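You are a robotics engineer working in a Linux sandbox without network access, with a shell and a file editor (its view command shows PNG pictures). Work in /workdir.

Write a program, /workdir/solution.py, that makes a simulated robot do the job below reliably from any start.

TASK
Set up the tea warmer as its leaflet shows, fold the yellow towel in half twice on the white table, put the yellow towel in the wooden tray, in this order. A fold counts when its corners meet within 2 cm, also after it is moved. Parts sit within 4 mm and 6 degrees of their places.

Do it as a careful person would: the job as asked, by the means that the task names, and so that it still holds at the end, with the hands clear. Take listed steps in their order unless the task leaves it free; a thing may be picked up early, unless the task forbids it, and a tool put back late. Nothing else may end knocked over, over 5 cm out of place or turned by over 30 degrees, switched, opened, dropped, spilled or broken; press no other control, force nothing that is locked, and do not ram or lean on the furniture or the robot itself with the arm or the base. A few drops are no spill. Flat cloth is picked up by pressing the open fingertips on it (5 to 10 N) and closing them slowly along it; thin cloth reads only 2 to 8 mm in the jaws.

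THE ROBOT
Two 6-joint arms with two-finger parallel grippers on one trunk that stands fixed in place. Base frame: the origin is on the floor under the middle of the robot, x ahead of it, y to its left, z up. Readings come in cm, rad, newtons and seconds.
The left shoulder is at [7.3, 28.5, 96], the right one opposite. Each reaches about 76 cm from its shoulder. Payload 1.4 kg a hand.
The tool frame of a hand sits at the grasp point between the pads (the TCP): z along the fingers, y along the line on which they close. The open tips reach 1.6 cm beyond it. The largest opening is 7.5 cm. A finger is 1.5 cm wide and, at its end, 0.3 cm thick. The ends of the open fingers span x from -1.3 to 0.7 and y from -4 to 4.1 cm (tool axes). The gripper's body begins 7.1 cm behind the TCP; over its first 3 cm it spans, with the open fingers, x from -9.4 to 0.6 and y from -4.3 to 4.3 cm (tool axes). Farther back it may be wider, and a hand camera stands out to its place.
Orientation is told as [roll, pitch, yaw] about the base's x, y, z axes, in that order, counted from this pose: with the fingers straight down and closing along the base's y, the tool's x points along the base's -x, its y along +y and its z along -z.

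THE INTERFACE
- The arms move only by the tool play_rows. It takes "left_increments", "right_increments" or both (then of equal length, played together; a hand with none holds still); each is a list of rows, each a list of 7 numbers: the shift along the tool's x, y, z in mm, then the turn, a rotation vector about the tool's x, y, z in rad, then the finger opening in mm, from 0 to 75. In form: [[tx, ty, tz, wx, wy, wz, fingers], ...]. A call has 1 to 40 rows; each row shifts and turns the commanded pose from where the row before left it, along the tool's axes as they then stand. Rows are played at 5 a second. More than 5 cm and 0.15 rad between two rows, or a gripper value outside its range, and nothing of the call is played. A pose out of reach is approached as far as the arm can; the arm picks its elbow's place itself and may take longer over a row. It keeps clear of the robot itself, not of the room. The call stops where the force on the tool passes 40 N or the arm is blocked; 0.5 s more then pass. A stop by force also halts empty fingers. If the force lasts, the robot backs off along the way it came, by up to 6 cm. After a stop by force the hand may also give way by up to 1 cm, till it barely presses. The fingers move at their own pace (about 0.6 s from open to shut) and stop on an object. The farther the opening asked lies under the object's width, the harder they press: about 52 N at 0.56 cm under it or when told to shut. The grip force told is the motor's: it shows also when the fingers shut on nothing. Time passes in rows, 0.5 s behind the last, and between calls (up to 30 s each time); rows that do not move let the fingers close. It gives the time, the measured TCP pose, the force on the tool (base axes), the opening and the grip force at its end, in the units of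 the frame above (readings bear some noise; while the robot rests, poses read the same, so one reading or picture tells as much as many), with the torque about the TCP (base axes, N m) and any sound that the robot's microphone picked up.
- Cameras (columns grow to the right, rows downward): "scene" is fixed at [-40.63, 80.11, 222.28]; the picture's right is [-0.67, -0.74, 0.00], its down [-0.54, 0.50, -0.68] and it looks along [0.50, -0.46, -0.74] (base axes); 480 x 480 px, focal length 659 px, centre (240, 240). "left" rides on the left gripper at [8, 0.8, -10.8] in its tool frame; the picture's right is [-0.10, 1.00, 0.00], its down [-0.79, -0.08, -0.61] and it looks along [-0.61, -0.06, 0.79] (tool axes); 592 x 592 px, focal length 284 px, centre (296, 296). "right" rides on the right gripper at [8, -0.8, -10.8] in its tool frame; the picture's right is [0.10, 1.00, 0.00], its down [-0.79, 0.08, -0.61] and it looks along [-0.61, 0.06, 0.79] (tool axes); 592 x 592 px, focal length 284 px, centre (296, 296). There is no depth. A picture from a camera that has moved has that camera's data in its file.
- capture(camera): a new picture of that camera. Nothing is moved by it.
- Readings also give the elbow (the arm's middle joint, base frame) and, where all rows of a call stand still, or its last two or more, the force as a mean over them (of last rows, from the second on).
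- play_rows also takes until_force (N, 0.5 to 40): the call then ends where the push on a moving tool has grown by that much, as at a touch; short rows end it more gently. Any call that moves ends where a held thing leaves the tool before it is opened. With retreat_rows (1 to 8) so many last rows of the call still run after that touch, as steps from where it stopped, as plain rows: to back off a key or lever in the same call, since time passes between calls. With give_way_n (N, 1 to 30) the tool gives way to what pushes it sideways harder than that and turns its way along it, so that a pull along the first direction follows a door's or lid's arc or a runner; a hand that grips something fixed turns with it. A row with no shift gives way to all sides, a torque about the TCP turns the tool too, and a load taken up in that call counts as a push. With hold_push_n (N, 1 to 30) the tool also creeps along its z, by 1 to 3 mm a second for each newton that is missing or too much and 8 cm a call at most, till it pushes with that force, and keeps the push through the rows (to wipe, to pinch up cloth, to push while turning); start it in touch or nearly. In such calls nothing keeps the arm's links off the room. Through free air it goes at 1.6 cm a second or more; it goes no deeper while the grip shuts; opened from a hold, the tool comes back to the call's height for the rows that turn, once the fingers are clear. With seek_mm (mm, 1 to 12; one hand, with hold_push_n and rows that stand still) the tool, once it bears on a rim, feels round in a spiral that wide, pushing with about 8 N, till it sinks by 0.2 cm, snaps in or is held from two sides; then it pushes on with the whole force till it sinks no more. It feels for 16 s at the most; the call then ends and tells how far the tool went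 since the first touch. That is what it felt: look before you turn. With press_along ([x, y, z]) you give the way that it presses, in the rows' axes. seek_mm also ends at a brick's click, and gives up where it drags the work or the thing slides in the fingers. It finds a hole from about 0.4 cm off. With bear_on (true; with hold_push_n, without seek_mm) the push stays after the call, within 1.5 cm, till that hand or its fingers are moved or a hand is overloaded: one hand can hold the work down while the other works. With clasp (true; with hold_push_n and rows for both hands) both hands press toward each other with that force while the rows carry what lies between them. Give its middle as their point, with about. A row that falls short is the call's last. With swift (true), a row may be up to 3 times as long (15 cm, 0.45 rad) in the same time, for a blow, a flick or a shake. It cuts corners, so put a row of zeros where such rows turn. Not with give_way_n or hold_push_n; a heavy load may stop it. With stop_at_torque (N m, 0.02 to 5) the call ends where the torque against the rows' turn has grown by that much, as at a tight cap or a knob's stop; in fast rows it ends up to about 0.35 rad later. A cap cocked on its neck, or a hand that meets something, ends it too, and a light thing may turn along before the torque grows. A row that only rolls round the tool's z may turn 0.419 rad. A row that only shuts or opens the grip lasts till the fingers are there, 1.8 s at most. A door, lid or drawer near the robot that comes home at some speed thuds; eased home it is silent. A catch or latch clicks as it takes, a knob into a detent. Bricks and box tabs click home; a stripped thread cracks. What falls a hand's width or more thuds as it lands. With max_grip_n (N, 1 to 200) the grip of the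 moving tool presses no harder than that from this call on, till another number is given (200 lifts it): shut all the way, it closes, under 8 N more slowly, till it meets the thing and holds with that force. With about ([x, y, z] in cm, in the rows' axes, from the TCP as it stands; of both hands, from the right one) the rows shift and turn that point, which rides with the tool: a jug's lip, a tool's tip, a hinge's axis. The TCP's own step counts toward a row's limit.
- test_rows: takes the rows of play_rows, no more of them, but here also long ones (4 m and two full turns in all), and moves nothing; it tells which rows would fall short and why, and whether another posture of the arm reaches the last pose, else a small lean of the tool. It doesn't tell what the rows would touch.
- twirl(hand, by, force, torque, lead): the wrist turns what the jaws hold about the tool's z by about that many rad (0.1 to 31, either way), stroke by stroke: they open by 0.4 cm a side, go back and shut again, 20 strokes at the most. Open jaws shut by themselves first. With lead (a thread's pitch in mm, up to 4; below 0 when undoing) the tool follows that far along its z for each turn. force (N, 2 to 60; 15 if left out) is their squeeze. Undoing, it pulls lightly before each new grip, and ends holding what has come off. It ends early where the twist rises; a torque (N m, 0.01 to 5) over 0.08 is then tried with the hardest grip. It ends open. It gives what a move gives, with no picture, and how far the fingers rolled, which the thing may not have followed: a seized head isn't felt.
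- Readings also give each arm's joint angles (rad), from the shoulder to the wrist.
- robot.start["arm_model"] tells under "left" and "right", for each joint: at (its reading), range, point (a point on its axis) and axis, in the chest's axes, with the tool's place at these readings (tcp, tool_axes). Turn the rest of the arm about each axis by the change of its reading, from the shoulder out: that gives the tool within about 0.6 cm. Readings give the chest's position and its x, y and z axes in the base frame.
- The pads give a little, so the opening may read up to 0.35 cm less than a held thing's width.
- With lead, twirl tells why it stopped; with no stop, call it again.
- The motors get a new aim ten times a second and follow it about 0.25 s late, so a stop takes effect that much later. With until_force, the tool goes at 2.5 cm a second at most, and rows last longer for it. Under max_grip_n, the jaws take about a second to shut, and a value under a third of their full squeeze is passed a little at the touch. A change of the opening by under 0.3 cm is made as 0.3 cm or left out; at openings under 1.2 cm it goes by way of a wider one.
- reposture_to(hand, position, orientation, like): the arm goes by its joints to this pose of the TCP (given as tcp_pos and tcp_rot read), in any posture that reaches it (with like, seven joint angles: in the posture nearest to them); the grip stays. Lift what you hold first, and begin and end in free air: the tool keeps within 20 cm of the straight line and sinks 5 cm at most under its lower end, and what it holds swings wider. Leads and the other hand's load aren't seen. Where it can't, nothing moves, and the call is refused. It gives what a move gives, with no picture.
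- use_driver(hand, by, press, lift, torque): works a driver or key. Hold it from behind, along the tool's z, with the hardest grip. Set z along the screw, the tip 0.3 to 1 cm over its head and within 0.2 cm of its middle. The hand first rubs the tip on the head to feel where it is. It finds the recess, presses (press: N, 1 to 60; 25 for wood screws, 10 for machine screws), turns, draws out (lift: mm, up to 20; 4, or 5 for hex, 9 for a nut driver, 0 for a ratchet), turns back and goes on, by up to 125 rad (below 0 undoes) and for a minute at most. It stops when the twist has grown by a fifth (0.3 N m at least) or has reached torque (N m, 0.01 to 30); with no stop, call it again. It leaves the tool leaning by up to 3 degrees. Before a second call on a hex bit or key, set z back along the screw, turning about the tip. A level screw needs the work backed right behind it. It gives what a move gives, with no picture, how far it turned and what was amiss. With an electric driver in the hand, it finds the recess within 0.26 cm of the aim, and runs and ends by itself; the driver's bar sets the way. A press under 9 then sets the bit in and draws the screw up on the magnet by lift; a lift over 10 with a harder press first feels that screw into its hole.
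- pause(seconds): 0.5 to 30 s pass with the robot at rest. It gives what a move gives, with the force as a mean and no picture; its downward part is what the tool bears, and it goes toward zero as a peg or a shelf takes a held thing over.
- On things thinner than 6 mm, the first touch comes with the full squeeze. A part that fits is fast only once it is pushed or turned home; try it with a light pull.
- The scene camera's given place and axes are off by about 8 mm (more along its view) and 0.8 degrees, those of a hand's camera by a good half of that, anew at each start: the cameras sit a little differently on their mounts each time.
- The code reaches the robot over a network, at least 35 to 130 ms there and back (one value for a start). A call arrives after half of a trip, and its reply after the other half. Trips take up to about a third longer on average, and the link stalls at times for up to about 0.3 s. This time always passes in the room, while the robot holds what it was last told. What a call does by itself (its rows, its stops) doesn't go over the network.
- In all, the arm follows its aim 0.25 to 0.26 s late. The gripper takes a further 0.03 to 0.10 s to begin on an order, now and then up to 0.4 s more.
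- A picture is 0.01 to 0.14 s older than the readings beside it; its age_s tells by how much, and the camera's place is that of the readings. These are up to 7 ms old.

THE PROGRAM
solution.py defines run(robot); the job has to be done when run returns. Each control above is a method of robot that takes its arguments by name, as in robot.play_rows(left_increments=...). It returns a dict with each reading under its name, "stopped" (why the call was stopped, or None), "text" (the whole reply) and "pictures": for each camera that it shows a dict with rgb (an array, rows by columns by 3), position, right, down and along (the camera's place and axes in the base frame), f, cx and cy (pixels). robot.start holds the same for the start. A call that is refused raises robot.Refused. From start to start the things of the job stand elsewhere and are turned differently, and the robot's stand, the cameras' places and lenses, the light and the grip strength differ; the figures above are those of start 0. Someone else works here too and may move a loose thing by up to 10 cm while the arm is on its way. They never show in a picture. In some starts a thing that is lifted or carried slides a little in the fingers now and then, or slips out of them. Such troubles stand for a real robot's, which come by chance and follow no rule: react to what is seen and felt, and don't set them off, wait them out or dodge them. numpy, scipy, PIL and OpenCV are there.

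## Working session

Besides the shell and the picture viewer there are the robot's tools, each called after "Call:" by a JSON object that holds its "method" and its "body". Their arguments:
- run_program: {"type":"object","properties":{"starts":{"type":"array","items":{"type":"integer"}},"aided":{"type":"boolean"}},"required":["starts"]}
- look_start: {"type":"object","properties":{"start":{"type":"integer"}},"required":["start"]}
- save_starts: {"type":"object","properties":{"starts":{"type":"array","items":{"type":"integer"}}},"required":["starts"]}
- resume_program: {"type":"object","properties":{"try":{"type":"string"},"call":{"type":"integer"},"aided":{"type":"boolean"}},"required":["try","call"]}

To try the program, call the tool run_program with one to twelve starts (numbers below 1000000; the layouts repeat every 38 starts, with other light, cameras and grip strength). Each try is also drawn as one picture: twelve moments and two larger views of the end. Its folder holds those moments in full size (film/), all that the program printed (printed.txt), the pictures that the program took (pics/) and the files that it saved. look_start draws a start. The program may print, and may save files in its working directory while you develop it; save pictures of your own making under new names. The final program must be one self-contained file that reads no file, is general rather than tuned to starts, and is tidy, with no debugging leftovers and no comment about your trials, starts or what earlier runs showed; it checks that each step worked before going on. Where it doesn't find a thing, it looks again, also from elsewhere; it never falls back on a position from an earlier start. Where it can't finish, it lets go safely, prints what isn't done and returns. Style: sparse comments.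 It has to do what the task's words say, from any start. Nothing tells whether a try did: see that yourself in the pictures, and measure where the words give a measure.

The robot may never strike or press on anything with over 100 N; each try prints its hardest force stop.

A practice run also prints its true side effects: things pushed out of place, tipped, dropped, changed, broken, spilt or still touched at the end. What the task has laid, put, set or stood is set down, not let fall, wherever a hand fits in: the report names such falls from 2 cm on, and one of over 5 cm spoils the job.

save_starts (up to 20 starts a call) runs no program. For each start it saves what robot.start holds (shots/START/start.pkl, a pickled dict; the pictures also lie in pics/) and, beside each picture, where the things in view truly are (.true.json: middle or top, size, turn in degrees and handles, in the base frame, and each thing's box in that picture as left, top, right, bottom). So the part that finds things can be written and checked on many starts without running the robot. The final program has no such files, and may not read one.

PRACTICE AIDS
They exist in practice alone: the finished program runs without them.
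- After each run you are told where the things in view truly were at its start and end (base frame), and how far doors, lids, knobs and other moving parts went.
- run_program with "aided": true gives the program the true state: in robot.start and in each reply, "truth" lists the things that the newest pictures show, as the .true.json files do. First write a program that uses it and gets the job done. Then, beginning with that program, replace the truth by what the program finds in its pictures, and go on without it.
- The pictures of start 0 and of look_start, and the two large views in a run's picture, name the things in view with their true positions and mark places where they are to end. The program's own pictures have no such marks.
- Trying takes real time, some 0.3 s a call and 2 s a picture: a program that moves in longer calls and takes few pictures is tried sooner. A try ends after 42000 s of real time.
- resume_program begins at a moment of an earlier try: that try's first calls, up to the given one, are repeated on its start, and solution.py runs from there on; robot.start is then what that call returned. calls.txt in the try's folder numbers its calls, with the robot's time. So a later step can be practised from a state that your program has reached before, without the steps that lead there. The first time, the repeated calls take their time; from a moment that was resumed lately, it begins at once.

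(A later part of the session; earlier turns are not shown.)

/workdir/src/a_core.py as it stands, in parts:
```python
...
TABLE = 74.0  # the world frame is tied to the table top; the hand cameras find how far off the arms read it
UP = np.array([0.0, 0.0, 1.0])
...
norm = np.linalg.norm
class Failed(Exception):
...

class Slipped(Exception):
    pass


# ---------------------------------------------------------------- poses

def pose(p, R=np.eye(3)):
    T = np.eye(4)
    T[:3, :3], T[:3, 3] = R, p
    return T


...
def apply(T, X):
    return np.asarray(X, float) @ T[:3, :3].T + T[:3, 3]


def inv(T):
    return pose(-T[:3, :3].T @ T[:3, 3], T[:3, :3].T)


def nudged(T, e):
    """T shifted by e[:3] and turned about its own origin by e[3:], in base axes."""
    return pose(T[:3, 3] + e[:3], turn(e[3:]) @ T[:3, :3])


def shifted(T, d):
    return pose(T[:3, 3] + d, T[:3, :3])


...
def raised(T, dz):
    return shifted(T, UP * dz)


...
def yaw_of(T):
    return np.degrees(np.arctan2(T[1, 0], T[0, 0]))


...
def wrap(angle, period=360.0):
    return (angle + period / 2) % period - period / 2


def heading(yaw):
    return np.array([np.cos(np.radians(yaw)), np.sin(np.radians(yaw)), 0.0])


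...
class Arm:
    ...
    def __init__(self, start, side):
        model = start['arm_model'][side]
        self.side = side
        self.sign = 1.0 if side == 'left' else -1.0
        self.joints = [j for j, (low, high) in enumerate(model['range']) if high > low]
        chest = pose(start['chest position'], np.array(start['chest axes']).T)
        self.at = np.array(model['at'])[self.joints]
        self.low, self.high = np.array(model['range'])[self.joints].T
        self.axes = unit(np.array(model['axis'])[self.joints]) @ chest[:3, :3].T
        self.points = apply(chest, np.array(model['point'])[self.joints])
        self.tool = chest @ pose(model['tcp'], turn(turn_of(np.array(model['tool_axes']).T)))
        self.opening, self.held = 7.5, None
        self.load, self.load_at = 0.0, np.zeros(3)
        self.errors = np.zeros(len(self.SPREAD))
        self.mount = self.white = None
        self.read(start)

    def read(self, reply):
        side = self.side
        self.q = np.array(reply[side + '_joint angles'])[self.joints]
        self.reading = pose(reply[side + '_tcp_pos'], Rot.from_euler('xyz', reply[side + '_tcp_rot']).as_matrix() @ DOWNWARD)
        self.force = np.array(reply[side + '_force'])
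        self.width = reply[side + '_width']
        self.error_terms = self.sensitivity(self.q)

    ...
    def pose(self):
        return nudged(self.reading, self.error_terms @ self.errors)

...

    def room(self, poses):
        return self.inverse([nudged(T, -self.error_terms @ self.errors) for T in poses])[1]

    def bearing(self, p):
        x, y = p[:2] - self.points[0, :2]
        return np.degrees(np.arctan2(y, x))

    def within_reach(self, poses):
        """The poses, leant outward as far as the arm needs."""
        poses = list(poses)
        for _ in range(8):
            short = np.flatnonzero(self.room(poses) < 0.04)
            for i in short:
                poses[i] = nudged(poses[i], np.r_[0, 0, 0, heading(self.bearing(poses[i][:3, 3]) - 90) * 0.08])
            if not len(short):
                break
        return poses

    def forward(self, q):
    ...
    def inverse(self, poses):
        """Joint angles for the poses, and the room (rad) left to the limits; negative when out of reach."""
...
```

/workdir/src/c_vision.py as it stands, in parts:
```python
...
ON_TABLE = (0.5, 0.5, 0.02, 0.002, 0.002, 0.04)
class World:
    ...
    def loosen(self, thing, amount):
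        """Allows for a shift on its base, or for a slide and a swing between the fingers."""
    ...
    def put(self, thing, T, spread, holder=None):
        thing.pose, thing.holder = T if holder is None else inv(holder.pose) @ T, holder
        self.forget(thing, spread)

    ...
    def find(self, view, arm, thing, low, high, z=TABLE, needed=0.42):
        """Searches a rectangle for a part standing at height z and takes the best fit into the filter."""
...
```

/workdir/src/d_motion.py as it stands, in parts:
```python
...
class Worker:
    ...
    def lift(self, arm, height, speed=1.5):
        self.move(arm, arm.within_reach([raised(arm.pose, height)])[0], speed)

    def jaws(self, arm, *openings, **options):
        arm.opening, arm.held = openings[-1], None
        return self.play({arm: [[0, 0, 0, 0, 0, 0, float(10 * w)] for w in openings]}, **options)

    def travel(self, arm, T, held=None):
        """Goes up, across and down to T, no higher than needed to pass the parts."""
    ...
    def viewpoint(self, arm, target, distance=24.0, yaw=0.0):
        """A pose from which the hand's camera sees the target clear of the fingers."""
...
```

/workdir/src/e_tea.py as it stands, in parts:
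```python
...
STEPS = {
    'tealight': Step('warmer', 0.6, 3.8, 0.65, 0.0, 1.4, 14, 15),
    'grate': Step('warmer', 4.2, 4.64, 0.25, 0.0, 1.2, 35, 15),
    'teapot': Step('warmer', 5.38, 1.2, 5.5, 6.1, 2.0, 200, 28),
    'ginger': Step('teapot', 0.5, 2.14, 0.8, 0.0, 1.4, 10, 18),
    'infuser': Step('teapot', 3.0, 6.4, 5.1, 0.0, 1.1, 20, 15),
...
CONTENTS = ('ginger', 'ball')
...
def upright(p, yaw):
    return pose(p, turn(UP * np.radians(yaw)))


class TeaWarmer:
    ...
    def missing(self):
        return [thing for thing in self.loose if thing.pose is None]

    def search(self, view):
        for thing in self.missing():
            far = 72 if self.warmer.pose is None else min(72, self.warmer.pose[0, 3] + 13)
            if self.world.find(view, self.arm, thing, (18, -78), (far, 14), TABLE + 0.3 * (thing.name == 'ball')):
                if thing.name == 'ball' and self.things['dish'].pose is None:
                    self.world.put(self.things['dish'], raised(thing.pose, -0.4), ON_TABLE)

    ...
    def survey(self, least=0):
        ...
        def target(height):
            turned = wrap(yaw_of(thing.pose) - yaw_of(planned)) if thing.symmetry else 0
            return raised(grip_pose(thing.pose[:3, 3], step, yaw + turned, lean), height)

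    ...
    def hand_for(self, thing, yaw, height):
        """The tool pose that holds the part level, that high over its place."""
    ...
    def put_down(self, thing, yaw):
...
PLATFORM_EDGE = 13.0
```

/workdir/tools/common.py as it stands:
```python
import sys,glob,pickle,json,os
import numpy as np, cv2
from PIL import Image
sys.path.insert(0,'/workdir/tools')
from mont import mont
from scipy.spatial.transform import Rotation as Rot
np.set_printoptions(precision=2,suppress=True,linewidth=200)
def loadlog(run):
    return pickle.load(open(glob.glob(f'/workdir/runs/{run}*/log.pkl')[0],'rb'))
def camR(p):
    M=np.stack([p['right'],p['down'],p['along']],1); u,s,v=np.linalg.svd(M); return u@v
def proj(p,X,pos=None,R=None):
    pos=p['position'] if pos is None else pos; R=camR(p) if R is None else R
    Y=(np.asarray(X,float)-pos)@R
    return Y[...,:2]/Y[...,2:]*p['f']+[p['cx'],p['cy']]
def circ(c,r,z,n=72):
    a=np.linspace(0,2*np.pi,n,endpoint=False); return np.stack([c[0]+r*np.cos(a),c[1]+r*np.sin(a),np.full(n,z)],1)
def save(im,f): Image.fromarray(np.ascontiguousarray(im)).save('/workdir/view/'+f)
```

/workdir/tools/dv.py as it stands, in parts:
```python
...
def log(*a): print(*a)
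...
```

```bash
cd /workdir && cat src/d_motion.py && cat dev/rec.py dev/x2.py && cat tools/sum.sh
```

```text
# ---------------------------------------------------------------- moving and looking

class Worker:
    def __init__(self, robot):
        self.robot = robot
        self.left, self.right = self.arms = [Arm(robot.start, side) for side in ('left', 'right')]
        self.world = World(self.arms)
        self.things = self.world.things

    def play(self, rows, **options):
        reply = self.robot.play_rows(**{arm.side + '_increments': r for arm, r in rows.items()}, **options)
        for arm in self.arms:
            before = arm.q
            arm.read(reply)
            if arm in rows:
                self.world.arm_moved(arm, before)
        stopped = reply['stopped']
        if 'left the tool' in (stopped or '') or any(arm.held and arm.width < 0.7 * arm.held for arm in self.arms):
            raise Slipped
        return stopped

    def follow(self, paths, speed=4.0, **options):
        """Moves each arm through its list of poses, all in step. Gives the reason if the move was stopped."""
        paths = {arm: arm.commands(path) for arm, path in paths.items()}
        lengths = [[max(norm(g[:3]) / speed, norm(g[3:]) / min(0.12, 0.05 * speed)) for g in map(gap, [arm.reading] + path, path)]
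                   for arm, path in paths.items()]
        counts = np.max(lengths, axis=0).astype(int) + 1
        rows = {arm: rows_between(arm.reading, path, [arm.opening] * len(path), counts) for arm, path in paths.items()}
        for first in range(0, counts.sum(), 40):
            stopped = self.play({arm: r[first:first + 40] for arm, r in rows.items()}, **options)
            if stopped:
                return stopped
        return None

    def move(self, arm, T, speed=2.0, **options):
        return self.follow({arm: [T]}, speed, **options)

    def settle(self, arm, T, across=0.15, height=0.15, tries=4):
        """Trims the tool onto T. The last stretch always leads down, so that the joints' friction acts the same way."""
        for _ in range(tries):
            miss = gap(arm.pose, T)
            if norm(miss[:2]) < across and abs(miss[2]) < height and norm(miss[3:]) < 0.015:
                return
            bob = miss[2] > -0.5 and (miss[2] > height or norm(miss[:2]) > 0.25)
            self.follow({arm: [raised(T, 0.9), T] if bob else [T]}, 0.6)

    def lift(self, arm, height, speed=1.5):
        self.move(arm, arm.within_reach([raised(arm.pose, height)])[0], speed)

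    def jaws(self, arm, *openings, **options):
        arm.opening, arm.held = openings[-1], None
        return self.play({arm: [[0, 0, 0, 0, 0, 0, float(10 * w)] for w in openings]}, **options)

    def travel(self, arm, T, held=None):
        """Goes up, across and down to T, no higher than needed to pass the parts."""
        start, opening = arm.pose, max(arm.opening, arm.width)
        for height in max(start[2, 3], T[2, 3]) + np.arange(0, 24, 1.5):
            over = [raised(start, height - start[2, 3]), raised(T, height - T[2, 3])]
            across = arm.within_reach(over[:1] + between(*over))
            if self.world.clearance(across, opening, held=held).min() > (2.4 if arm.load else 1.7):
                break
        path = across[:1] * 2 + across[2:-1:2] + across[-1:] * 2 + [T]
        stopped = self.follow({arm: path}, 2.5 if held else 4.9)
        log('   travel', arm.side, T[:3, 3], round(hand_yaw(T)), 'height', round(height, 1), 'miss', gap(arm.pose, T)[:3])
        return stopped

    def picture(self, arm):
        view = View(self.robot.capture(camera=arm.side)['pictures'][arm.side], arm.white)
        arm.white = view.white
        if arm.mount is None:
            mount, quality = camera_mount(view, arm.reading, arm.width)
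            log('   mount', arm.side, mount[:3, 3], quality)
            arm.mount = mount
        view.pose = arm.pose @ arm.mount
        return view

    def look(self, arm, *watched):
        """Fits all known parts in a new picture. Watched parts may have shifted a little."""
        world, view = self.world, self.picture(arm)
        for thing in watched:
            world.loosen(thing, 0.12)
        before = world.snapshot()
        met = world.fit(view, arm, world.known())
        view.edges_before = view.edges
        view.sizes = {thing: len(E) for thing, E in view.edges.items()}
        view.lost = [thing for thing in met if met[thing] < (0.6 if thing in watched else 0.45)]
        if view.lost:
            world.restore(before)
            for thing in sorted(view.lost, key=view.sizes.get, reverse=True):
                if view.sizes[thing] < 20:
                    break
                world.loosen(thing, 0.8)
                share = world.fit(view, arm, [t for t in world.known() if t is thing or t not in view.lost]).get(thing, 0)
                log('     wide', thing.name, round(met[thing], 2), round(share, 2))
                if share > 0.65:
                    view.lost.remove(thing)
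                    found = thing.pose
                world.restore(before)
                if thing not in view.lost:
                    thing.pose = found
                    world.loosen(thing, 0.8)
                    before = world.snapshot()
            view.lost = [thing for thing in view.lost if met[thing] < 0.45]
            met = world.fit(view, arm, [thing for thing in world.known() if thing not in view.lost])
        view.met = met
        debug_look(self, arm, view)
        return view

    def viewpoint(self, arm, target, distance=24.0, yaw=0.0):
        """A pose from which the hand's camera sees the target clear of the fingers."""
        ahead = apply(arm.mount, distance * unit(np.array([0.0, -0.5, 1.0])))
        choices = [(y, lean) for y in range(-75, 76, 15) for lean in range(0, 46, 5)]
        poses = [aim(target - aim(0, y, lean)[:3, :3] @ ahead, y, lean) for y, lean in choices]
        cost = np.array([abs(y - yaw) / 4 + abs(lean - 5) for y, lean in choices], float)
        cost += 1000 * (arm.room(poses) < 0.05) + 500 * (np.array(poses)[:, 0, 3] < 22)
        order = np.argsort(cost)[:30]
        cost[order] += 300 * (self.world.clearance([poses[i] for i in order], 7.5) < 1.5)
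        return poses[order[cost[order].argmin()]]

    def park(self, arm):
        self.travel(arm, aim((27, arm.sign * 40, 99), 0, 10))


# ======== development wrapper ========
import pickle, time, traceback
np.set_printoptions(precision=2, suppress=True, linewidth=220)
_LOG = open('dev.txt', 'w', buffering=1)
def log(*a): print(*a, file=_LOG)
def _strip(r):
    r = dict(r)
    if 'pictures' in r: r['pictures'] = {c: {k: v for k, v in p.items() if k != 'rgb'} for c, p in r['pictures'].items()}
    return r
class Rec:
    def __init__(s, robot):
        s.r = robot; s.start = robot.start; s.Refused = robot.Refused; s.n = 0; s.truth = {}
        s.f = open('rec.pkl', 'wb'); pickle.dump(robot.start, s.f); s.note(robot.start)
    def note(s, r):
        s.seen = [t['name'] for t in r.get('truth') or []]
        for t in r.get('truth') or []: s.truth[t['name']] = t
    def __getattr__(s, name):
        def call(**k):
            t = time.time(); s.n += 1
            r = getattr(s.r, name)(**k); s.note(r)
            pickle.dump((name, k, _strip(r)), s.f); s.f.flush()
            if name == 'play_rows':
                o = {a: b for a, b in k.items() if 'incre' not in a}
                for h in ('left', 'right'):
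                    if h + '_increments' in k:
                        log(f'  #{s.n} t{r["clock"]:.0f} {h[0]} n{len(k[h+"_increments"])}', np.array(r[h + '_tcp_pos']), np.degrees(r[h + '_tcp_rot']).round(0), 'F', r[h + '_force'], 'w', r[h + '_width'], r[h + '_finger_force'], o or '', r['stopped'] or '', r.get('sound') or '', f'{time.time()-t:.1f}s')
            else: log(f'  #{s.n}', name, k, f'{time.time()-t:.1f}s')
            return r
        return call
_NAMES={'green tea warmer':'warmer','tealight':'tealight','cross grate':'grate','green teapot':'teapot','ginger piece':'ginger','steel infuser':'infuser','blooming tea ball':'ball','green teapot lid':'lid'}
def _overlay(view):
    im = view.rgb[:400].copy()
    for th, E in view.edges_before.items():
        if th.pose is None: continue
        T = th.place; u, n, a = image_normals(view, apply(T, E[:, :3]), E[:, 3:6] @ T[:3, :3].T)
        e, b = edge_offsets(view.image, u, n, E[:, 6:], np.full(len(E), 3.)); ok = (b > .04) & (abs(e) < .6 + 1.5 * np.hypot(.35, .025 * norm(a, axis=1)))
        for q, k in zip(u, ok): cv2.circle(im, (int(q[0]), int(q[1])), 1, (0, 0, 255) if k else (255, 0, 0), -1)
    return im
def debug_look(worker, arm, view):
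    log('     met', ' '.join(f'{t.name[:5]}:{m:.2f}/{len(view.edges.get(t, []))}' for t, m in view.met.items()), 'lost' if view.lost else '', [t.name for t in view.lost] or '')
    cv2.imwrite(f'ov_{worker.robot.n:03d}.jpg', _overlay(view)[..., ::-1], [1, 88])
def log_truth(robot, worker):
    T = {_NAMES[n]: t for n, t in robot.truth.items() if n in _NAMES}
    if 'warmer' in T:
        w = np.array(T['warmer']['centre']); out = []
        for n, z in dict(tealight=-1.1, grate=2.3, teapot=7.3, ginger=4.2, infuser=8.9, ball=7.6, lid=13.0).items():
            if n in T:
                d = np.array(T[n]['centre']) - w - [0, 0, z] - (.18 * heading(T[n]['yaw']) if n == 'teapot' else 0)
                if norm(d[:2]) < 5: out.append(f"{n[:5]}:{d[0]:.1f},{d[1]:.1f},{d[2]:.1f}" + (f" y{wrap(T[n]['yaw'] - T['warmer']['yaw'], 90):.0f}" if n in ('grate', 'teapot') else '') + (f" t{T[n]['tilt']}" if T[n]['tilt'] else ''))
        log('TRUTH', ' | '.join(out))
def run(robot):
    robot = Rec(robot)
    try:
        worker = Worker(robot)
        worker.park(worker.left)
        TeaWarmer(worker).set_up()
        robot.capture(camera='scene'); log_truth(robot, worker)
        worker.park(worker.right)
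    except Exception:
        log(traceback.format_exc()); print(traceback.format_exc()[-150:])
#!/bin/sh
# summary of the newest run (or of the run number given)
cd /workdir/runs; n=${1:-$(ls | tail -1 | cut -d_ -f1)}
for d in ${n}_*; do echo "## $d calls $(grep -c '^  #' $d/dev.txt) pics $(grep -c 'capture' $d/dev.txt)"; grep -E "^== |SLIPPED|LOST|Error|Failed|^TRUTH|^RESULT|^!" $d/dev.txt | awk '/^== /{st=$3;next} /^TRUTH/{t=$0;next} {print st": "substr($0,1,200)} END{print t}'; done
```

```bash
cd /workdir && cat src/e_tea.py
```

```text
# ---------------------------------------------------------------- the tea warmer

# In the leaflet's order: what a part goes on and how high over that; the gripped width, the fingertips' height on the
# part and their distance from its axis; spare opening, grip force and the hand's best lean.
Step = namedtuple('Step', 'base seat width tip back spare force lean')
STEPS = {
    'tealight': Step('warmer', 0.6, 3.8, 0.65, 0.0, 1.4, 14, 15),
    'grate': Step('warmer', 4.2, 4.64, 0.25, 0.0, 1.2, 35, 15),
    'teapot': Step('warmer', 5.38, 1.2, 5.5, 6.1, 2.0, 200, 28),
    'ginger': Step('teapot', 0.5, 2.14, 0.8, 0.0, 1.4, 10, 18),
    'infuser': Step('teapot', 3.0, 6.4, 5.1, 0.0, 1.1, 20, 15),
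    'ball': Step('infuser', 0.15, 3.2, 1.05, 0.0, 1.3, 7, 18),
    'lid': Step('infuser', 5.2, 2.24, 2.5, 0.0, 1.6, 25, 15),
}
CONTENTS = ('ginger', 'ball')
SEARCH_POSES = [(36, -36, 99, 0, 15), (28, -42, 97, -10, 5), (30, -22, 96, 15, 8), (44, -46, 96, -20, 25),
                (27, -58, 96, -25, 5), (44, -22, 96, 20, 25), (24, -28, 95, 0, 0), (28, -6, 95, 30, 8),
                (42, -60, 94, -35, 25), (42, -6, 94, 35, 25)]
FINGERTIP = np.array([0.65, 0.0, 1.57])
FREE_YAWS = np.arange(-90.0, 91, 10)
QUARTERS = np.array([-90.0, 0, 90])


def grip_pose(origin, step, yaw, lean):
    tip = origin + UP * step.tip - heading(yaw) * (step.back + max(0.15, 0.65 * (1 - lean / 35)))
    return aim(tip - aim(0, yaw, lean)[:3, :3] @ FINGERTIP, yaw, lean)


def upright(p, yaw):
    return pose(p, turn(UP * np.radians(yaw)))


class TeaWarmer:
    def __init__(self, worker):
        self.worker, self.world, self.things, self.arm = worker, worker.world, worker.things, worker.right
        self.warmer = self.things['warmer']
        self.loose = [self.things[name] for name in ('teapot', 'warmer', 'grate', 'lid', 'tealight', 'ball', 'infuser', 'ginger')]
        self.placed = []

    # -- finding

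    def missing(self):
        return [thing for thing in self.loose if thing.pose is None]

    def search(self, view):
        for thing in self.missing():
            far = 72 if self.warmer.pose is None else min(72, self.warmer.pose[0, 3] + 13)
            if self.world.find(view, self.arm, thing, (18, -78), (far, 14), TABLE + 0.3 * (thing.name == 'ball')):
                if thing.name == 'ball' and self.things['dish'].pose is None:
                    self.world.put(self.things['dish'], raised(thing.pose, -0.4), ON_TABLE)

    def look(self, *watched):
        """Takes a picture; loose parts that are no longer where they were are searched for anew."""
        view = self.worker.look(self.arm, *watched)
        for thing in view.lost:
            if thing in self.loose and thing.holder is None and (thing in watched or view.sizes[thing] > 40):
                log('   LOST', thing.name)
                former, thing.pose = thing.pose, None
                if thing is self.warmer and self.placed:
                    self.search(view)
                    thing.pose = former if thing.pose is None else thing.pose
                    self.carry_along(former, thing.pose, self.placed)
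        self.search(view)
        return view

    def carry_along(self, before, after, riders):
        for thing in riders:
            if thing.pose is not None:
                thing.pose = shifted(thing.pose, after[:3, 3] - before[:3, 3])
                self.world.loosen(thing, 0.3)

    def survey(self, least=0):
        for count, (x, y, z, yaw, lean) in enumerate(SEARCH_POSES * 2):
            if count >= least and not self.missing():
                return
            self.worker.travel(self.arm, aim((x, y, z - 4 * (count >= len(SEARCH_POSES))), yaw, lean))
            self.look()
        if self.missing():
            raise Failed('cannot find the ' + ', '.join(thing.name for thing in self.missing()))

    def study(self, thing, yaws):
        """Close views that settle how a part is turned."""
        for yaw in yaws:
            self.survey()
            self.worker.travel(self.arm, self.worker.viewpoint(self.arm, thing.pose[:3, 3] + 5 * UP, 22 if thing is self.warmer else 26, yaw))
            view = self.look(thing)
            if thing.pose is not None:
                others = [T for T in self.world.turns(view, self.arm, thing) if abs(wrap(yaw_of(T) - yaw_of(thing.pose), thing.symmetry)) > 3]
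                if others:
                    self.world.best_of(view, self.arm, thing, others, keep=True)
                log('   study', thing.name, round(yaw_of(thing.pose), 1), [round(yaw_of(T), 1) for T in others])

    # -- planning

    def goal(self, thing):
        step = STEPS[thing.name]
        return self.things[step.base].pose[:3, 3] + UP * step.seat

    def offset(self, thing):
        """From its place: x, y, z, turn and tilt."""
        turned = wrap(yaw_of(thing.place) - yaw_of(self.warmer.pose), 90) if thing.symmetry else 0.0
        return np.r_[thing.place[:3, 3] - self.goal(thing), turned, tilt_of(thing.place)]

    def merits(self, thing, at, yaws, lean, spare, skip):
        """How good each yaw of the hand is for holding the part there; negative where it would touch or not reach."""
        arm, step = self.arm, STEPS[thing.name]
        poses = [grip_pose(at, step, yaw, lean) for yaw in yaws]
        room = np.minimum(arm.room(poses), arm.room([raised(T, 5) for T in poses]) + 0.03)
        clear = np.min([self.world.clearance([raised(T, h) for T in poses], step.width + spare, skip) for h in (0, 2, 4)], axis=0)
        camera_x = np.array([apply(T, (10.6, 0, -12))[0] for T in poses])
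        return (1 + np.minimum(clear, 1.5) + 8 * np.minimum(clear - 0.5, 0) + 4 * np.minimum(room, 0.2) - 20 * (room < 0.03)
                - abs(yaws - arm.bearing(at) / 2) / 150 - abs(lean - step.lean) / 60 - np.maximum(0, PLATFORM_EDGE - camera_x))

    def grips(self, thing):
        """Merit, yaw and lean of the ways to pick the part, best first."""
        step, own = STEPS[thing.name], yaw_of(thing.pose)
        yaws = {'grate': wrap(own + 45, 90) + QUARTERS, 'teapot': wrap(np.array([own + 180]))}.get(thing.name, FREE_YAWS)
        leans = range(20, 41, 5) if step.back else range(0, 46, 5)
        return sorted(((merit, yaw, lean) for lean in leans for yaw, merit in
                       zip(yaws, self.merits(thing, thing.pose[:3, 3], yaws, lean, step.spare, [thing]))), reverse=True)

    def access(self, pot, yaw):
        """The merit of picking the worst placed of the remaining parts once the pot stands on the warmer."""
        actual, pot.pose = pot.pose, upright(self.goal(pot), yaw)
        near = [thing for thing in self.loose if thing not in (pot, self.warmer) and norm((thing.pose - pot.pose)[:2, 3]) < 18]
        merit = min([self.grips(thing)[0][0] for thing in near] + [2.5])
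        pot.pose = actual
        return merit

    def plan(self, thing):
        """Chooses the hand's yaw for picking, its yaw for placing and its lean."""
        step, base_yaw, own_yaw = STEPS[thing.name], yaw_of(self.warmer.pose), yaw_of(thing.pose)
        at = self.goal(thing) + UP * 4 * (thing.name in CONTENTS)
        best, known, access = (0.0, None), {}, {}
        for merit, yaw, lean in self.grips(thing)[:50]:
            yaws = wrap(yaw + base_yaw - own_yaw, 90) + QUARTERS if thing.symmetry else FREE_YAWS
            if (lean, round(yaws[0])) not in known:
                known[lean, round(yaws[0])] = self.merits(thing, at, yaws, lean, 0.6, [thing, self.warmer, *self.placed])
            total = np.minimum(merit, known[lean, round(yaws[0])])
            total += (total > 0) * (merit + known[lean, round(yaws[0])] - abs(yaws - yaw) / 300)
            for i in np.flatnonzero(total > 0) if step.back else ():
                if i not in access:
                    access[i] = self.access(thing, yaws[i] + 180)
                total[i] += 3 * max(access[i], 0) + 0.4 * (yaws[i] > 0)
            if total.max() > best[0]:
                best = total.max(), (yaw, yaws[total.argmax()], lean)
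        log('   plan', thing.name, round(best[0], 2), np.array(best[1]), access or '')
        return best[1]

    # -- handling

    def pick(self, thing, yaw, lean):
        """Grips and lifts the part; false if it has moved away or was missed."""
        worker, arm, step = self.worker, self.arm, STEPS[thing.name]
        planned = thing.pose
        arm.opening = min(7.5, step.width + step.spare)

        def target(height):
            turned = wrap(yaw_of(thing.pose) - yaw_of(planned)) if thing.symmetry else 0
            return raised(grip_pose(thing.pose[:3, 3], step, yaw + turned, lean), height)

        worker.travel(arm, arm.within_reach([target(6)])[0])
        for height in (2.5, 0.9, 0.0, None):
            self.look(thing)
            if self.missing() or norm((thing.pose - planned)[:3, 3]) > 1.0:
                worker.lift(arm, 4)
                return False
            if height is not None:
                worker.move(arm, target(height), 1.0)
            if not height:
                worker.settle(arm, target(0), 0.25)
        log('   at grip', gap(arm.pose, target(0))[:3])
        worker.jaws(arm, 0, 0, 0, max_grip_n=step.force)
        log('   gripped', arm.width)
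        if abs(arm.width - step.width + 0.1) > 0.45:
            worker.jaws(arm, min(7.5, step.width + step.spare))
            worker.lift(arm, 4)
            return False
        arm.held = arm.width
        self.world.put(thing, thing.pose, (0.03, 0.1, 0.03, 0.005, 0.005, 0.005), arm)
        thing.pose = shifted(thing.pose, [0, -apply(thing.pose, (step.back, 0, step.tip))[1], 0])
        self.look(thing)
        arm.load, arm.load_at = 0.35 * (thing.name == 'teapot'), apply(thing.pose, 4 * UP)
        up = arm.within_reach([raised(arm.pose, 2.0)])[0]
        for _ in range(3 if arm.load else 1):
            worker.move(arm, up, 0.6)
        return True

    def hand_for(self, thing, yaw, height):
        """The tool pose that holds the part level, that high over its place."""
        place, tool = thing.place, self.arm.pose
        level = turn(np.cross(place[:3, 2], UP)) if thing.name not in CONTENTS else np.eye(3)
        swing = yaw - hand_yaw(tool)
        if thing.symmetry:
            swing += wrap(yaw_of(self.warmer.pose) - yaw_of(place) - swing, 90)
        R = turn(UP * np.radians(swing)) @ level @ tool[:3, :3]
        return pose(self.goal(thing) + UP * height - R @ thing.pose[:3, 3], R)

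    def watch(self, thing):
        """Looks at the held part and at what it goes on."""
        self.look(thing, self.things[STEPS[thing.name].base])
        return self.offset(thing)

    def align(self, thing, yaw, height):
        self.worker.move(self.arm, self.hand_for(thing, yaw, height + 0.7), 1.0)
        for _ in range(5):
            offset = self.watch(thing)
            log('   hover', offset)
            fine = 0.25 if thing.name in CONTENTS else 0.1
            if norm(offset[:2]) < fine and abs(offset[3]) < 0.8 and offset[2] < height + 0.25:
                return
            self.worker.settle(self.arm, self.hand_for(thing, yaw, height), 0.8 * fine, 0.25, 3)

    def put_down(self, thing, yaw):
        worker, arm, step = self.worker, self.arm, STEPS[thing.name]
        entry = max(0.0, self.things[step.base].height - step.seat)
        opening = min(7.5, step.width + 0.6)
        self.look(thing)
        worker.travel(arm, arm.within_reach([self.hand_for(thing, yaw, entry + 2)])[0], thing)
        self.watch(thing)
        for _ in range(4):
            hover = 0.8 if thing.name == 'tealight' else entry + 0.4
            self.align(thing, yaw, hover)
            heights = np.arange(0, 7, 0.1)
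            seated = self.hand_for(thing, yaw, 0)
            room = self.world.clearance([raised(seated, h) for h in heights], opening, [thing], fingers=FINGER[::3])
            drop = max(heights[room < 0.08] + 0.1, default=0.0)
            for height in np.linspace(drop or -0.1, hover, int((hover - drop) / 2) + 2)[-2::-1]:
                stopped = worker.move(arm, self.hand_for(thing, yaw, height), 0.3, until_force=7)
                if stopped:
                    break
            offset = self.watch(thing)
            if drop + 0.2 < offset[2] < drop + 1.0:
                worker.move(arm, self.hand_for(thing, yaw, drop - 0.15), 0.2, until_force=7)
                offset = self.watch(thing)
            log('   down', offset, 'drop', drop, stopped)
            if offset[2] < drop + (0.6 if drop else 0.22) and (drop or norm(offset[:2]) < 0.22):
                break
        rest = upright(np.r_[thing.place[:2, 3], self.goal(thing)[2]], yaw_of(thing.place))
        worker.jaws(arm, opening, opening)
        arm.load = 0.0
        self.world.put(thing, rest, (0.2, 0.2, 0.2, 0.03, 0.03, 0.02))
        if thing.name in CONTENTS:
            thing.pose = None
        self.loose.remove(thing)
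        self.placed.append(thing)
        worker.lift(arm, max(entry - drop, 0) + 4, 1.0)

    def sits(self, thing):
        if thing.name in CONTENTS:
            return True
        view = self.look(thing)
        offset = self.offset(thing)
        log('   PLACED', thing.name, offset, view.met.get(thing))
        return norm(offset[:2]) < 0.3 and abs(offset[2]) < 0.25 and abs(offset[3]) < 4 and offset[4] < 4

    def place(self, thing):
        for _ in range(6):
            self.survey()
            if thing.name == 'teapot':
                self.study(thing, (0,))
                self.survey()
            plan = self.plan(thing)
            if plan is None:
                raise Failed('no room to grip the ' + thing.name)
            yaw, place_yaw, lean = plan
            try:
                if not self.pick(thing, yaw, lean):
                    continue
                self.put_down(thing, place_yaw)
            except Slipped:
                log('   SLIPPED', thing.name)
                self.arm.held, self.arm.load, thing.pose, thing.holder = None, 0.0, None, None
                self.worker.lift(self.arm, 6)
                continue
            if self.sits(thing):
                return
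            self.placed.remove(thing)
            self.loose.append(thing)
        raise Failed('the %s is not in its place' % thing.name)

    def set_up(self):
        self.survey(3)
        self.study(self.warmer, (-30, 30))
        for name in STEPS:
            log('== step', name)
            self.place(self.things[name])
            log_truth(self.worker.robot, self.worker)


PLATFORM_EDGE = 13.0
```

```bash
cd /workdir && python - <<'EOF'
import re
def sub(path, old, new, count=1):
    s = open(path).read()
    assert old in s, (path, old)
    open(path, 'w').write(s.replace(old, new, count))

A, D, E = 'src/a_core.py', 'src/d_motion.py', 'src/e_tea.py'
sub(A, '''    def room(self, poses):
        return self.inverse([nudged(T, -self.error_terms @ self.errors) for T in poses])[1]
''', '''    def room(self, poses):
        return self.inverse([nudged(T, -self.error_terms @ self.errors) for T in poses])[1]

    def body_room(self, poses):
        """How far the camera and the hand's corners stay from the robot's own platform and shoulders."""
        marks = [(8, 0.8 * self.sign, -10.8), (0.6, 5, -8), (0.6, -5, -8)]
        X = abs(np.array([apply(nudged(T, -self.error_terms @ self.errors), marks) for T in poses]))
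        platform = norm(np.maximum(X - [14.8, 38, 82.8], 0), axis=2)
        shoulder = norm(X[..., :2] - [6, 30], axis=2) - 4.4
        return (np.minimum(platform, shoulder) - [4.3, 2.7, 2.7]).min(1)
''')
sub(A, '''        """The poses, leant outward as far as the arm needs."""
        poses = list(poses)
        for _ in range(8):
            short = np.flatnonzero(self.room(poses) < 0.04)
            for i in short:
                poses[i] = nudged(poses[i], np.r_[0, 0, 0, heading(self.bearing(poses[i][:3, 3]) - 90) * 0.08])
            if not len(short):
                break
        return poses
''', '''        """The poses, leant outward or inward as far as the arm needs."""
        poses = list(poses)
        for _ in range(8):
            leans = np.where(self.body_room(poses) < 0.3, -0.06, 0.08 * (self.room(poses) < 0.04))
            if not leans.any():
                break
            axes = [heading(self.bearing(T[:3, 3]) * (lean > 0) - 90) * lean for T, lean in zip(poses, leans)]
            poses = [nudged(T, np.r_[0, 0, 0, axis]) for T, axis in zip(poses, axes)]
        return poses
''')
sub(A, "        self.opening, self.held = 7.5, None\n", "        self.opening, self.held, self.thing = 7.5, None, None\n")

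sub(D, '''    def travel(self, arm, T, held=None):
        """Goes up, across and down to T, no higher than needed to pass the parts."""
        start, opening = arm.pose, max(arm.opening, arm.width)
''', '''    def travel(self, arm, T):
        """Goes up, across and down to T, no higher than needed to pass the parts."""
        start, opening, held = arm.pose, max(arm.opening, arm.width), arm.thing
''')
sub(D, "        arm.opening, arm.held = openings[-1], None\n", "        arm.opening, arm.held, arm.thing = openings[-1], None, None\n")
sub(D, "500 * (np.array(poses)[:, 0, 3] < 22)", "500 * (arm.body_room(poses) < 0.8)")
sub(D, "for lean in range(0, 46, 5)]", "for lean in range(-10, 46, 5)]")

sub(E, '''    def search(self, view):
        for thing in self.missing():
            far = 72 if self.warmer.pose is None else min(72, self.warmer.pose[0, 3] + 13)
            if self.world.find(view, self.arm, thing, (18, -78), (far, 14), TABLE + 0.3 * (thing.name == 'ball')):
                if thing.name == 'ball' and self.things['dish'].pose is None:
                    self.world.put(self.things['dish'], raised(thing.pose, -0.4), ON_TABLE)

    def look(self, *watched):
        """Takes a picture; loose parts that are no longer where they were are searched for anew."""
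        view = self.worker.look(self.arm, *watched)
        for thing in view.lost:
            if thing in self.loose and thing.holder is None and (thing in watched or view.sizes[thing] > 40):
                log('   LOST', thing.name)
                former, thing.pose = thing.pose, None
                if thing is self.warmer and self.placed:
                    self.search(view)
                    thing.pose = former if thing.pose is None else thing.pose
                    self.carry_along(former, thing.pose, self.placed)
        self.search(view)
        return view

    def carry_along(self, before, after, riders):
        for thing in riders:
            if thing.pose is not None:
                thing.pose = shifted(thing.pose, after[:3, 3] - before[:3, 3])
                self.world.loosen(thing, 0.3)
''', '''    def search(self, view, thing):
        far = 72 if self.warmer.pose is None else min(72, self.warmer.pose[0, 3] + 13)
        found = self.world.find(view, self.arm, thing, (18, -78), (far, 14), TABLE + 0.3 * (thing.name == 'ball'))
        if found and thing.name == 'ball' and self.things['dish'].pose is None:
            self.world.put(self.things['dish'], raised(thing.pose, -0.4), ON_TABLE)
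        if found and thing is self.warmer:
            for rider, T in self.riders.items():
                self.world.put(rider, thing.pose @ T, ON_TABLE)
            self.riders = {}
        return found

    def look(self, *watched):
        """Takes a picture; loose parts that are no longer where they were are searched for anew."""
        view = self.worker.look(self.arm, *watched)
        for thing in self.loose:
            former = thing.pose
            doubtful = thing in view.lost and thing.holder is None and (thing in watched or view.sizes[thing] > 40)
            if doubtful and thing is self.warmer:
                if any(view.met.get(rider, 0) > 0.65 for rider in self.placed):
                    continue
                base = upright(former[:3, 3], wrap(yaw_of(former) + 45, 90) - 45)
                self.riders = {rider: inv(base) @ rider.pose for rider in self.placed if rider.pose is not None}
                for rider in self.riders:
                    rider.pose = None
            if (doubtful or former is None) and not self.search(view, thing) and thing not in (*watched, self.warmer):
                thing.pose = former
            if doubtful:
                log('   LOST', thing.name, former[:2, 3], None if thing.pose is None else thing.pose[:2, 3])
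        return view
''')
sub(E, "        self.placed = []\n", "        self.placed, self.riders = [], {}\n")
sub(E, '''        camera_x = np.array([apply(T, (10.6, 0, -12))[0] for T in poses])
''', '')
sub(E, "- np.maximum(0, PLATFORM_EDGE - camera_x))", "+ 3 * np.minimum(arm.body_room(poses) - 1, 0))")
sub(E, "\n\nPLATFORM_EDGE = 13.0\n", "")
sub(E, "else range(0, 46, 5)", "else range(-10, 46, 5)")
sub(E, "            if self.missing() or norm((thing.pose - planned)[:3, 3]) > 1.0:", "            if self.missing() or norm((thing.pose - planned)[:3, 3]) > 1.0 or height is None and arm.pose[2, 3] > target(0.6)[2, 3]:")
sub(E, "        arm.held = arm.width\n", "        arm.held, arm.thing = arm.width, thing\n")
sub(E, '''        self.look(thing, self.things[STEPS[thing.name].base])
        return self.offset(thing)
''', '''        self.look(thing, self.things[STEPS[thing.name].base])
        if self.warmer.pose is None:
            raise Moved
        return self.offset(thing)
''')
sub(E, '''        self.look(thing)
        worker.travel(arm, arm.within_reach([self.hand_for(thing, yaw, entry + 2)])[0], thing)
''', '''        self.look(thing)
        self.survey()
        worker.travel(arm, arm.within_reach([self.hand_for(thing, yaw, entry + 2)])[0])
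''')
sub(E, '''            drop = max(heights[room < 0.08] + 0.1, default=0.0)
''', '''            drop = max(heights[room < (0.25 if thing.name in CONTENTS else 0.08)] + 0.1, default=0.0)
''')
sub(E, '''            if drop + 0.2 < offset[2] < drop + 1.0:
''', '''            if (drop + 0.4 if drop else 0.2) < offset[2] < drop + 1.0:
''')
sub(E, "self.hand_for(thing, yaw, drop - 0.15), 0.2", "self.hand_for(thing, yaw, drop + 0.15 if drop else -0.15), 0.2")
sub(E, '''        if thing.name in CONTENTS:
            thing.pose = None
''', '''        if thing.name in CONTENTS:
            worker.jaws(arm, opening, 1.5)
            thing.pose = None
''')
sub(E, '''    def sits(self, thing):
        if thing.name in CONTENTS:
            return True
        view = self.look(thing)
        offset = self.offset(thing)
        log('   PLACED', thing.name, offset, view.met.get(thing))
        return norm(offset[:2]) < 0.3 and abs(offset[2]) < 0.25 and abs(offset[3]) < 4 and offset[4] < 4
''', '''    def sits(self, thing):
        for yaw in (None, 0, -30):
            if yaw is not None:
                self.survey()
                self.worker.travel(self.arm, self.worker.viewpoint(self.arm, thing.pose[:3, 3] + UP * thing.height, 18, yaw))
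            if self.look(thing).met.get(thing, 0) > 0.55 and not self.missing():
                offset = self.offset(thing)
                log('   PLACED', thing.name, offset)
                return norm(offset[:2]) < 0.3 and abs(offset[2]) < 0.25 and abs(offset[3]) < 4 and offset[4] < 4
            log('! unseen', thing.name)
        thing.pose = None
        return False
''')
sub(E, '''                self.put_down(thing, place_yaw)
            except Slipped:
                log('   SLIPPED', thing.name)
                self.arm.held, self.arm.load, thing.pose, thing.holder = None, 0.0, None, None
                self.worker.lift(self.arm, 6)
                continue
            if self.sits(thing):
                return
''', '''                self.deliver(thing, place_yaw)
            except Slipped:
                log('   SLIPPED', thing.name)
                self.arm.held, self.arm.thing, self.arm.load, thing.pose, thing.holder = None, None, 0.0, None, None
                self.worker.lift(self.arm, 6)
                continue
            if thing.name in CONTENTS:
                if self.sits(self.things[STEPS[thing.name].base]):
                    return
                raise Failed('the %s has shifted' % STEPS[thing.name].base)
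            if self.sits(thing):
                return
            log('! not seated', thing.name)
''')
sub(E, '''    def sits(self, thing):''', '''    def deliver(self, thing, yaw):
        for _ in range(3):
            try:
                return self.put_down(thing, yaw)
            except Moved:
                log('! warmer moved')
        raise Failed('cannot keep track of the warmer')

    def sits(self, thing):''')
sub(A, "class Slipped(Exception):\n    pass\n", "class Slipped(Exception):\n    pass\n\n\nclass Moved(Exception):\n    pass\n")
EOF
cat dev/t4.py tools/dv.py | head -70; grep -n "LOST\|== \|plan" runs/015_start21/dev.txt | head -40; sed -n 1,12p runs/015_start21/calls.txt
```

```text
import sys; sys.path.insert(0,'/workdir/tools')
from dv import *
import pickle
np.set_printoptions(precision=2, suppress=True, linewidth=200)
class R: pass
for s in map(int,sys.argv[1:]):
    r=R(); r.start=pickle.load(open(f'/workdir/shots/{s}/start.pkl','rb'))
    w=Worker(r); tea=TeaWarmer(w); P=true_poses(shot_truth(s))
    if len(P)<8: print(s,'missing',set(NAMES.values())-set(P))
    for n,T in P.items(): w.things[n].pose=T
    tea.loose=[t for t in tea.loose if t.pose is not None]
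    out=[]; t0=time.process_time()
    import builtins
    for n in STEPS:
        th=w.things[n]
        if th.pose is None: 
            th.pose=pose(tea.goal(th)); continue
        L=[]; globals()['log']=None
        import dv; dv.log=lambda *a: L.append(a)
        p=tea.plan(th); m=tea.grips(th)[0][0]
        out.append(f'{n[:4]}:{L[0][2]:.0f}/{m:.1f}{np.round(p).astype(int).tolist() if p else None}'.replace(' ',''))
        th.pose=upright(tea.goal(th), (p[1]+180) if p and n=='teapot' else yaw_of(tea.warmer.pose)); tea.loose.remove(th); tea.placed.append(th)
    print(s,' '.join(out),f'{time.process_time()-t0:.0f}s',flush=True)
import sys,os; sys.path.insert(0,'/workdir/tools')
from common import *
import time
def log(*a): print(*a)
for _f in sorted(glob.glob('/workdir/src/*.py')): exec(compile(open(_f).read(),_f,'exec'))
NAMES={'green tea warmer':'warmer','tealight':'tealight','cross grate':'grate','green teapot':'teapot','ginger piece':'ginger','steel infuser':'infuser','blooming tea ball':'ball','green teapot lid':'lid','little dish':'dish'}
def true_poses(truth):
    out={}
    for t in truth:
        if t['name'] in NAMES:
            n=NAMES[t['name']]; T=pose([*t['centre'][:2],74.42 if n=='ball' else 74.],turn(UP*np.radians(t['yaw'])))
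            if n=='teapot': T=T@pose([-.18,0,0])
            out[n]=T
    return out
def shot_truth(s):
    out={}
    for f in glob.glob(f'/workdir/shots/{s}/pics/*.true.json'):
        for t in json.load(open(f))['things']: out[t['name']]=t
    return list(out.values())
def overlay(view,edges=None,s=1,rows=400):
    im=cv2.resize(view.rgb[:rows],None,fx=s,fy=s,interpolation=cv2.INTER_CUBIC)
    for th,E in (edges or view.edges).items():
        T=th.place; u,n,a=image_normals(view,apply(T,E[:,:3]),E[:,3:6]@T[:3,:3].T)
        e,b=edge_offsets(view.image,u,n,E[:,6:],np.full(len(E),3.)); ok=(b>.04)&(abs(e)<.6+1.5*np.hypot(.35,.025*norm(a,axis=1)))
        for q,k in zip(u,ok): cv2.circle(im,(int(q[0]*s),int(q[1]*s)),1,(0,0,255) if k else (255,0,0),-1)
    return im
31:   LOST ball
32:   LOST infuser
41:   LOST warmer
42:   LOST infuser
50:   LOST tealight
65:   LOST infuser
67:== step tealight
73:   plan tealight 9.0 [-60. -10.  15.] 
83:   LOST ball
121:== step grate
122:   plan grate 9.69 [-1.28 -0.94 15.  ] 
182:== step teapot
188:   plan teapot 16.81 [-3.8  44.17 30.  ] {np.int64(0): 2.5, np.int64(1): 2.5}
262:== step ginger
263:   plan ginger 9.35 [-40. -10.  20.] 
269:   LOST ball
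281:   plan ginger 9.47 [-30. -10.  15.] 
292:   LOST lid
293:   LOST ginger
308:   plan ginger 9.47 [-30. -10.  15.] 
319:   LOST lid
320:   LOST ginger
335:   plan ginger 9.47 [-30. -10.  15.] 
346:   LOST lid
347:   LOST ginger
362:   plan ginger 9.47 [-30. -10.  15.] 
373:   LOST lid
374:   LOST ginger
389:   plan ginger 9.47 [-30. -10.  15.] 
400:   LOST lid
401:   LOST ginger
1 5.1 s play_rows
2 7.1 s play_rows
3 7.2 s capture
4 12.6 s play_rows
5 12.7 s capture
6 16.6 s play_rows
7 16.7 s capture
8 20.4 s play_rows
9 20.5 s capture
10 23.9 s play_rows
11 24.1 s capture
12 28.1 s play_rows
```

```bash
cd /workdir && sed -n 1,66p runs/015_start21/dev.txt | cut -c1-170; ls runs/015_start21 | head -20
```

```text
  #1 t5 l n22 [26.88 39.84 99.  ] [  0. -10.   0.] F [-0.1, 0.4, -0.7] w 7.51 0.1    3.2s
   travel left [27. 40. 99.] 0 height 99.0 miss [0.12 0.16 0.  ]
  #2 t7 r n7 [ 36.03 -36.08  99.03] [  0. -15.   0.] F [-0.2, 0.9, -0.7] w 7.51 0.2    1.4s
   travel right [ 36. -36.  99.] 0 height 99.0 miss [-0.03  0.08 -0.03]
  #3 capture {'camera': 'right'} 0.6s
   mount right [  7.25  -0.81 -10.15] 0.9615384615384616
     met   
     cand teapot [ 40.2 -33.8  74. ] 0.99 0.39
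     cand teapot [ 41. -57.  74.] 0.87 0.91
     cand warmer [ 43.8 -33.4  74. ] 0.97 0.9
     cand infuser [ 42.6 -44.6  74. ] 0.99 1.0
     cand ginger [ 37.8 -23.4  74. ] 0.6 0.38
     cand ginger [ 34.2 -23.   74. ] 0.55 0.42
     cand ginger [ 41.  -23.8  74. ] 0.55 0.42
  #4 t13 r n8 [ 28.13 -42.32  96.45] [ 1.  1. -7.] F [0.6, -0.4, 0.3] w 7.51 0.0    3.1s
   travel right [ 28. -42.  97.] -10 height 99.9 miss [ 0.03 -0.16 -0.07]
  #5 capture {'camera': 'right'} 0.6s
     met warme:0.98/124 teapo:0.96/54 infus:1.00/73  
     cand lid [ 21.4 -62.2  74. ] 0.85 1.0
     cand tealight [ 31.  -37.4  74. ] 0.9 1.0
     cand ball [ 27.  -29.4  74.3] 0.88 1.0
     cand ginger [ 23.4 -41.8  74. ] 1.0 0.92
  #6 t17 r n9 [ 29.75 -22.43  95.8 ] [ 0. -2. 19.] F [1.1, -0.1, -0.6] w 7.51 0.0    2.3s
   travel right [ 30. -22.  96.] 15 height 96.6 miss [0.09 0.02 0.03]
  #7 capture {'camera': 'right'} 0.5s
     wide warmer 0.11 0.98
     wide infuser 0.11 0.12
     wide tealight 0.06 1.0
     wide ball 0.16 0.27
     met warme:0.98/173 teali:1.00/49 lost ['ball', 'infuser']
   LOST ball
   LOST infuser
     cand ball [ 26.6 -31.4  74.3] 0.85 1.0
     cand infuser [ 43.  -46.6  74. ] 0.63 1.0
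  #8 t20 r n10 [ 43.33 -46.08  94.17] [ -1. -17. -16.] F [-1.1, 0.7, -1.1] w 7.51 0.0    2.2s
   travel right [ 44. -46.  96.] -20 height 96.0 miss [-0.08  0.07  0.1 ]
  #9 capture {'camera': 'right'} 0.6s
     wide warmer 0.03 0.1
     wide infuser 0.05 0.07
     met teapo:0.89/258 lost ['warmer', 'infuser']
   LOST warmer
   LOST infuser
     cand warmer [ 45.  -33.4  74. ] 0.62 0.66
     cand infuser [ 43.4 -44.6  74. ] 0.96 0.99
  #10 t24 r n9 [ 26.98 -57.74  95.41] [  2.   0. -22.] F [-0.3, 0.7, 0.1] w 7.51 0.1    2.0s
   travel right [ 27. -58.  96.] -25 height 96.0 miss [-0.14  0.01  0.18]
  #11 capture {'camera': 'right'} 0.6s
     wide tealight 0.02 0.08
     met teapo:0.95/95 lid:1.00/76 ginge:0.89/35 infus:1.00/85 lost ['tealight']
   LOST tealight
     cand warmer [ 45.  -34.2  74. ] 0.74 0.94
     cand grate [ 29.  -44.2  74. ] 0.58 0.98
     cand tealight [ 31.8 -37.8  74. ] 1.0 1.0
  #12 t28 r n11 [ 45.53 -34.52  90.62] [ -1.   0. -26.] F [1.0, -0.5, 0.5] w 7.51 0.1    2.5s
   travel right [ 46.99 -34.69  90.63] -30 height 95.4 miss [ 0.33 -0.06 -0.15]
  #13 capture {'camera': 'right'} 0.6s
     met warme:0.82/285 grate:1.00/23 teapo:0.94/101 infus:1.00/140  
   study warmer 43.9 []
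  #14 t32 r n13 [ 45.85 -31.96  90.23] [ 2.  0. 33.] F [1.2, -0.3, -0.6] w 7.51 0.1    2.0s
   travel right [ 46.64 -32.81  90.63] 30 height 90.6 miss [-0.13 -0.05  0.3 ]
  #15 capture {'camera': 'right'} 0.6s
     wide warmer 0.23 0.85
     wide infuser 0.15 0.15
     met warme:0.75/293 lost ['infuser']
   LOST infuser
   study warmer 44.0 []
calls.txt
dev.txt
film
film.png
ov_003.jpg
ov_005.jpg
ov_007.jpg
ov_009.jpg
ov_011.jpg
ov_013.jpg
ov_015.jpg
ov_017.jpg
ov_019.jpg
ov_021.jpg
ov_023.jpg
ov_025.jpg
ov_027.jpg
ov_029.jpg
ov_031.jpg
ov_033.jpg
```

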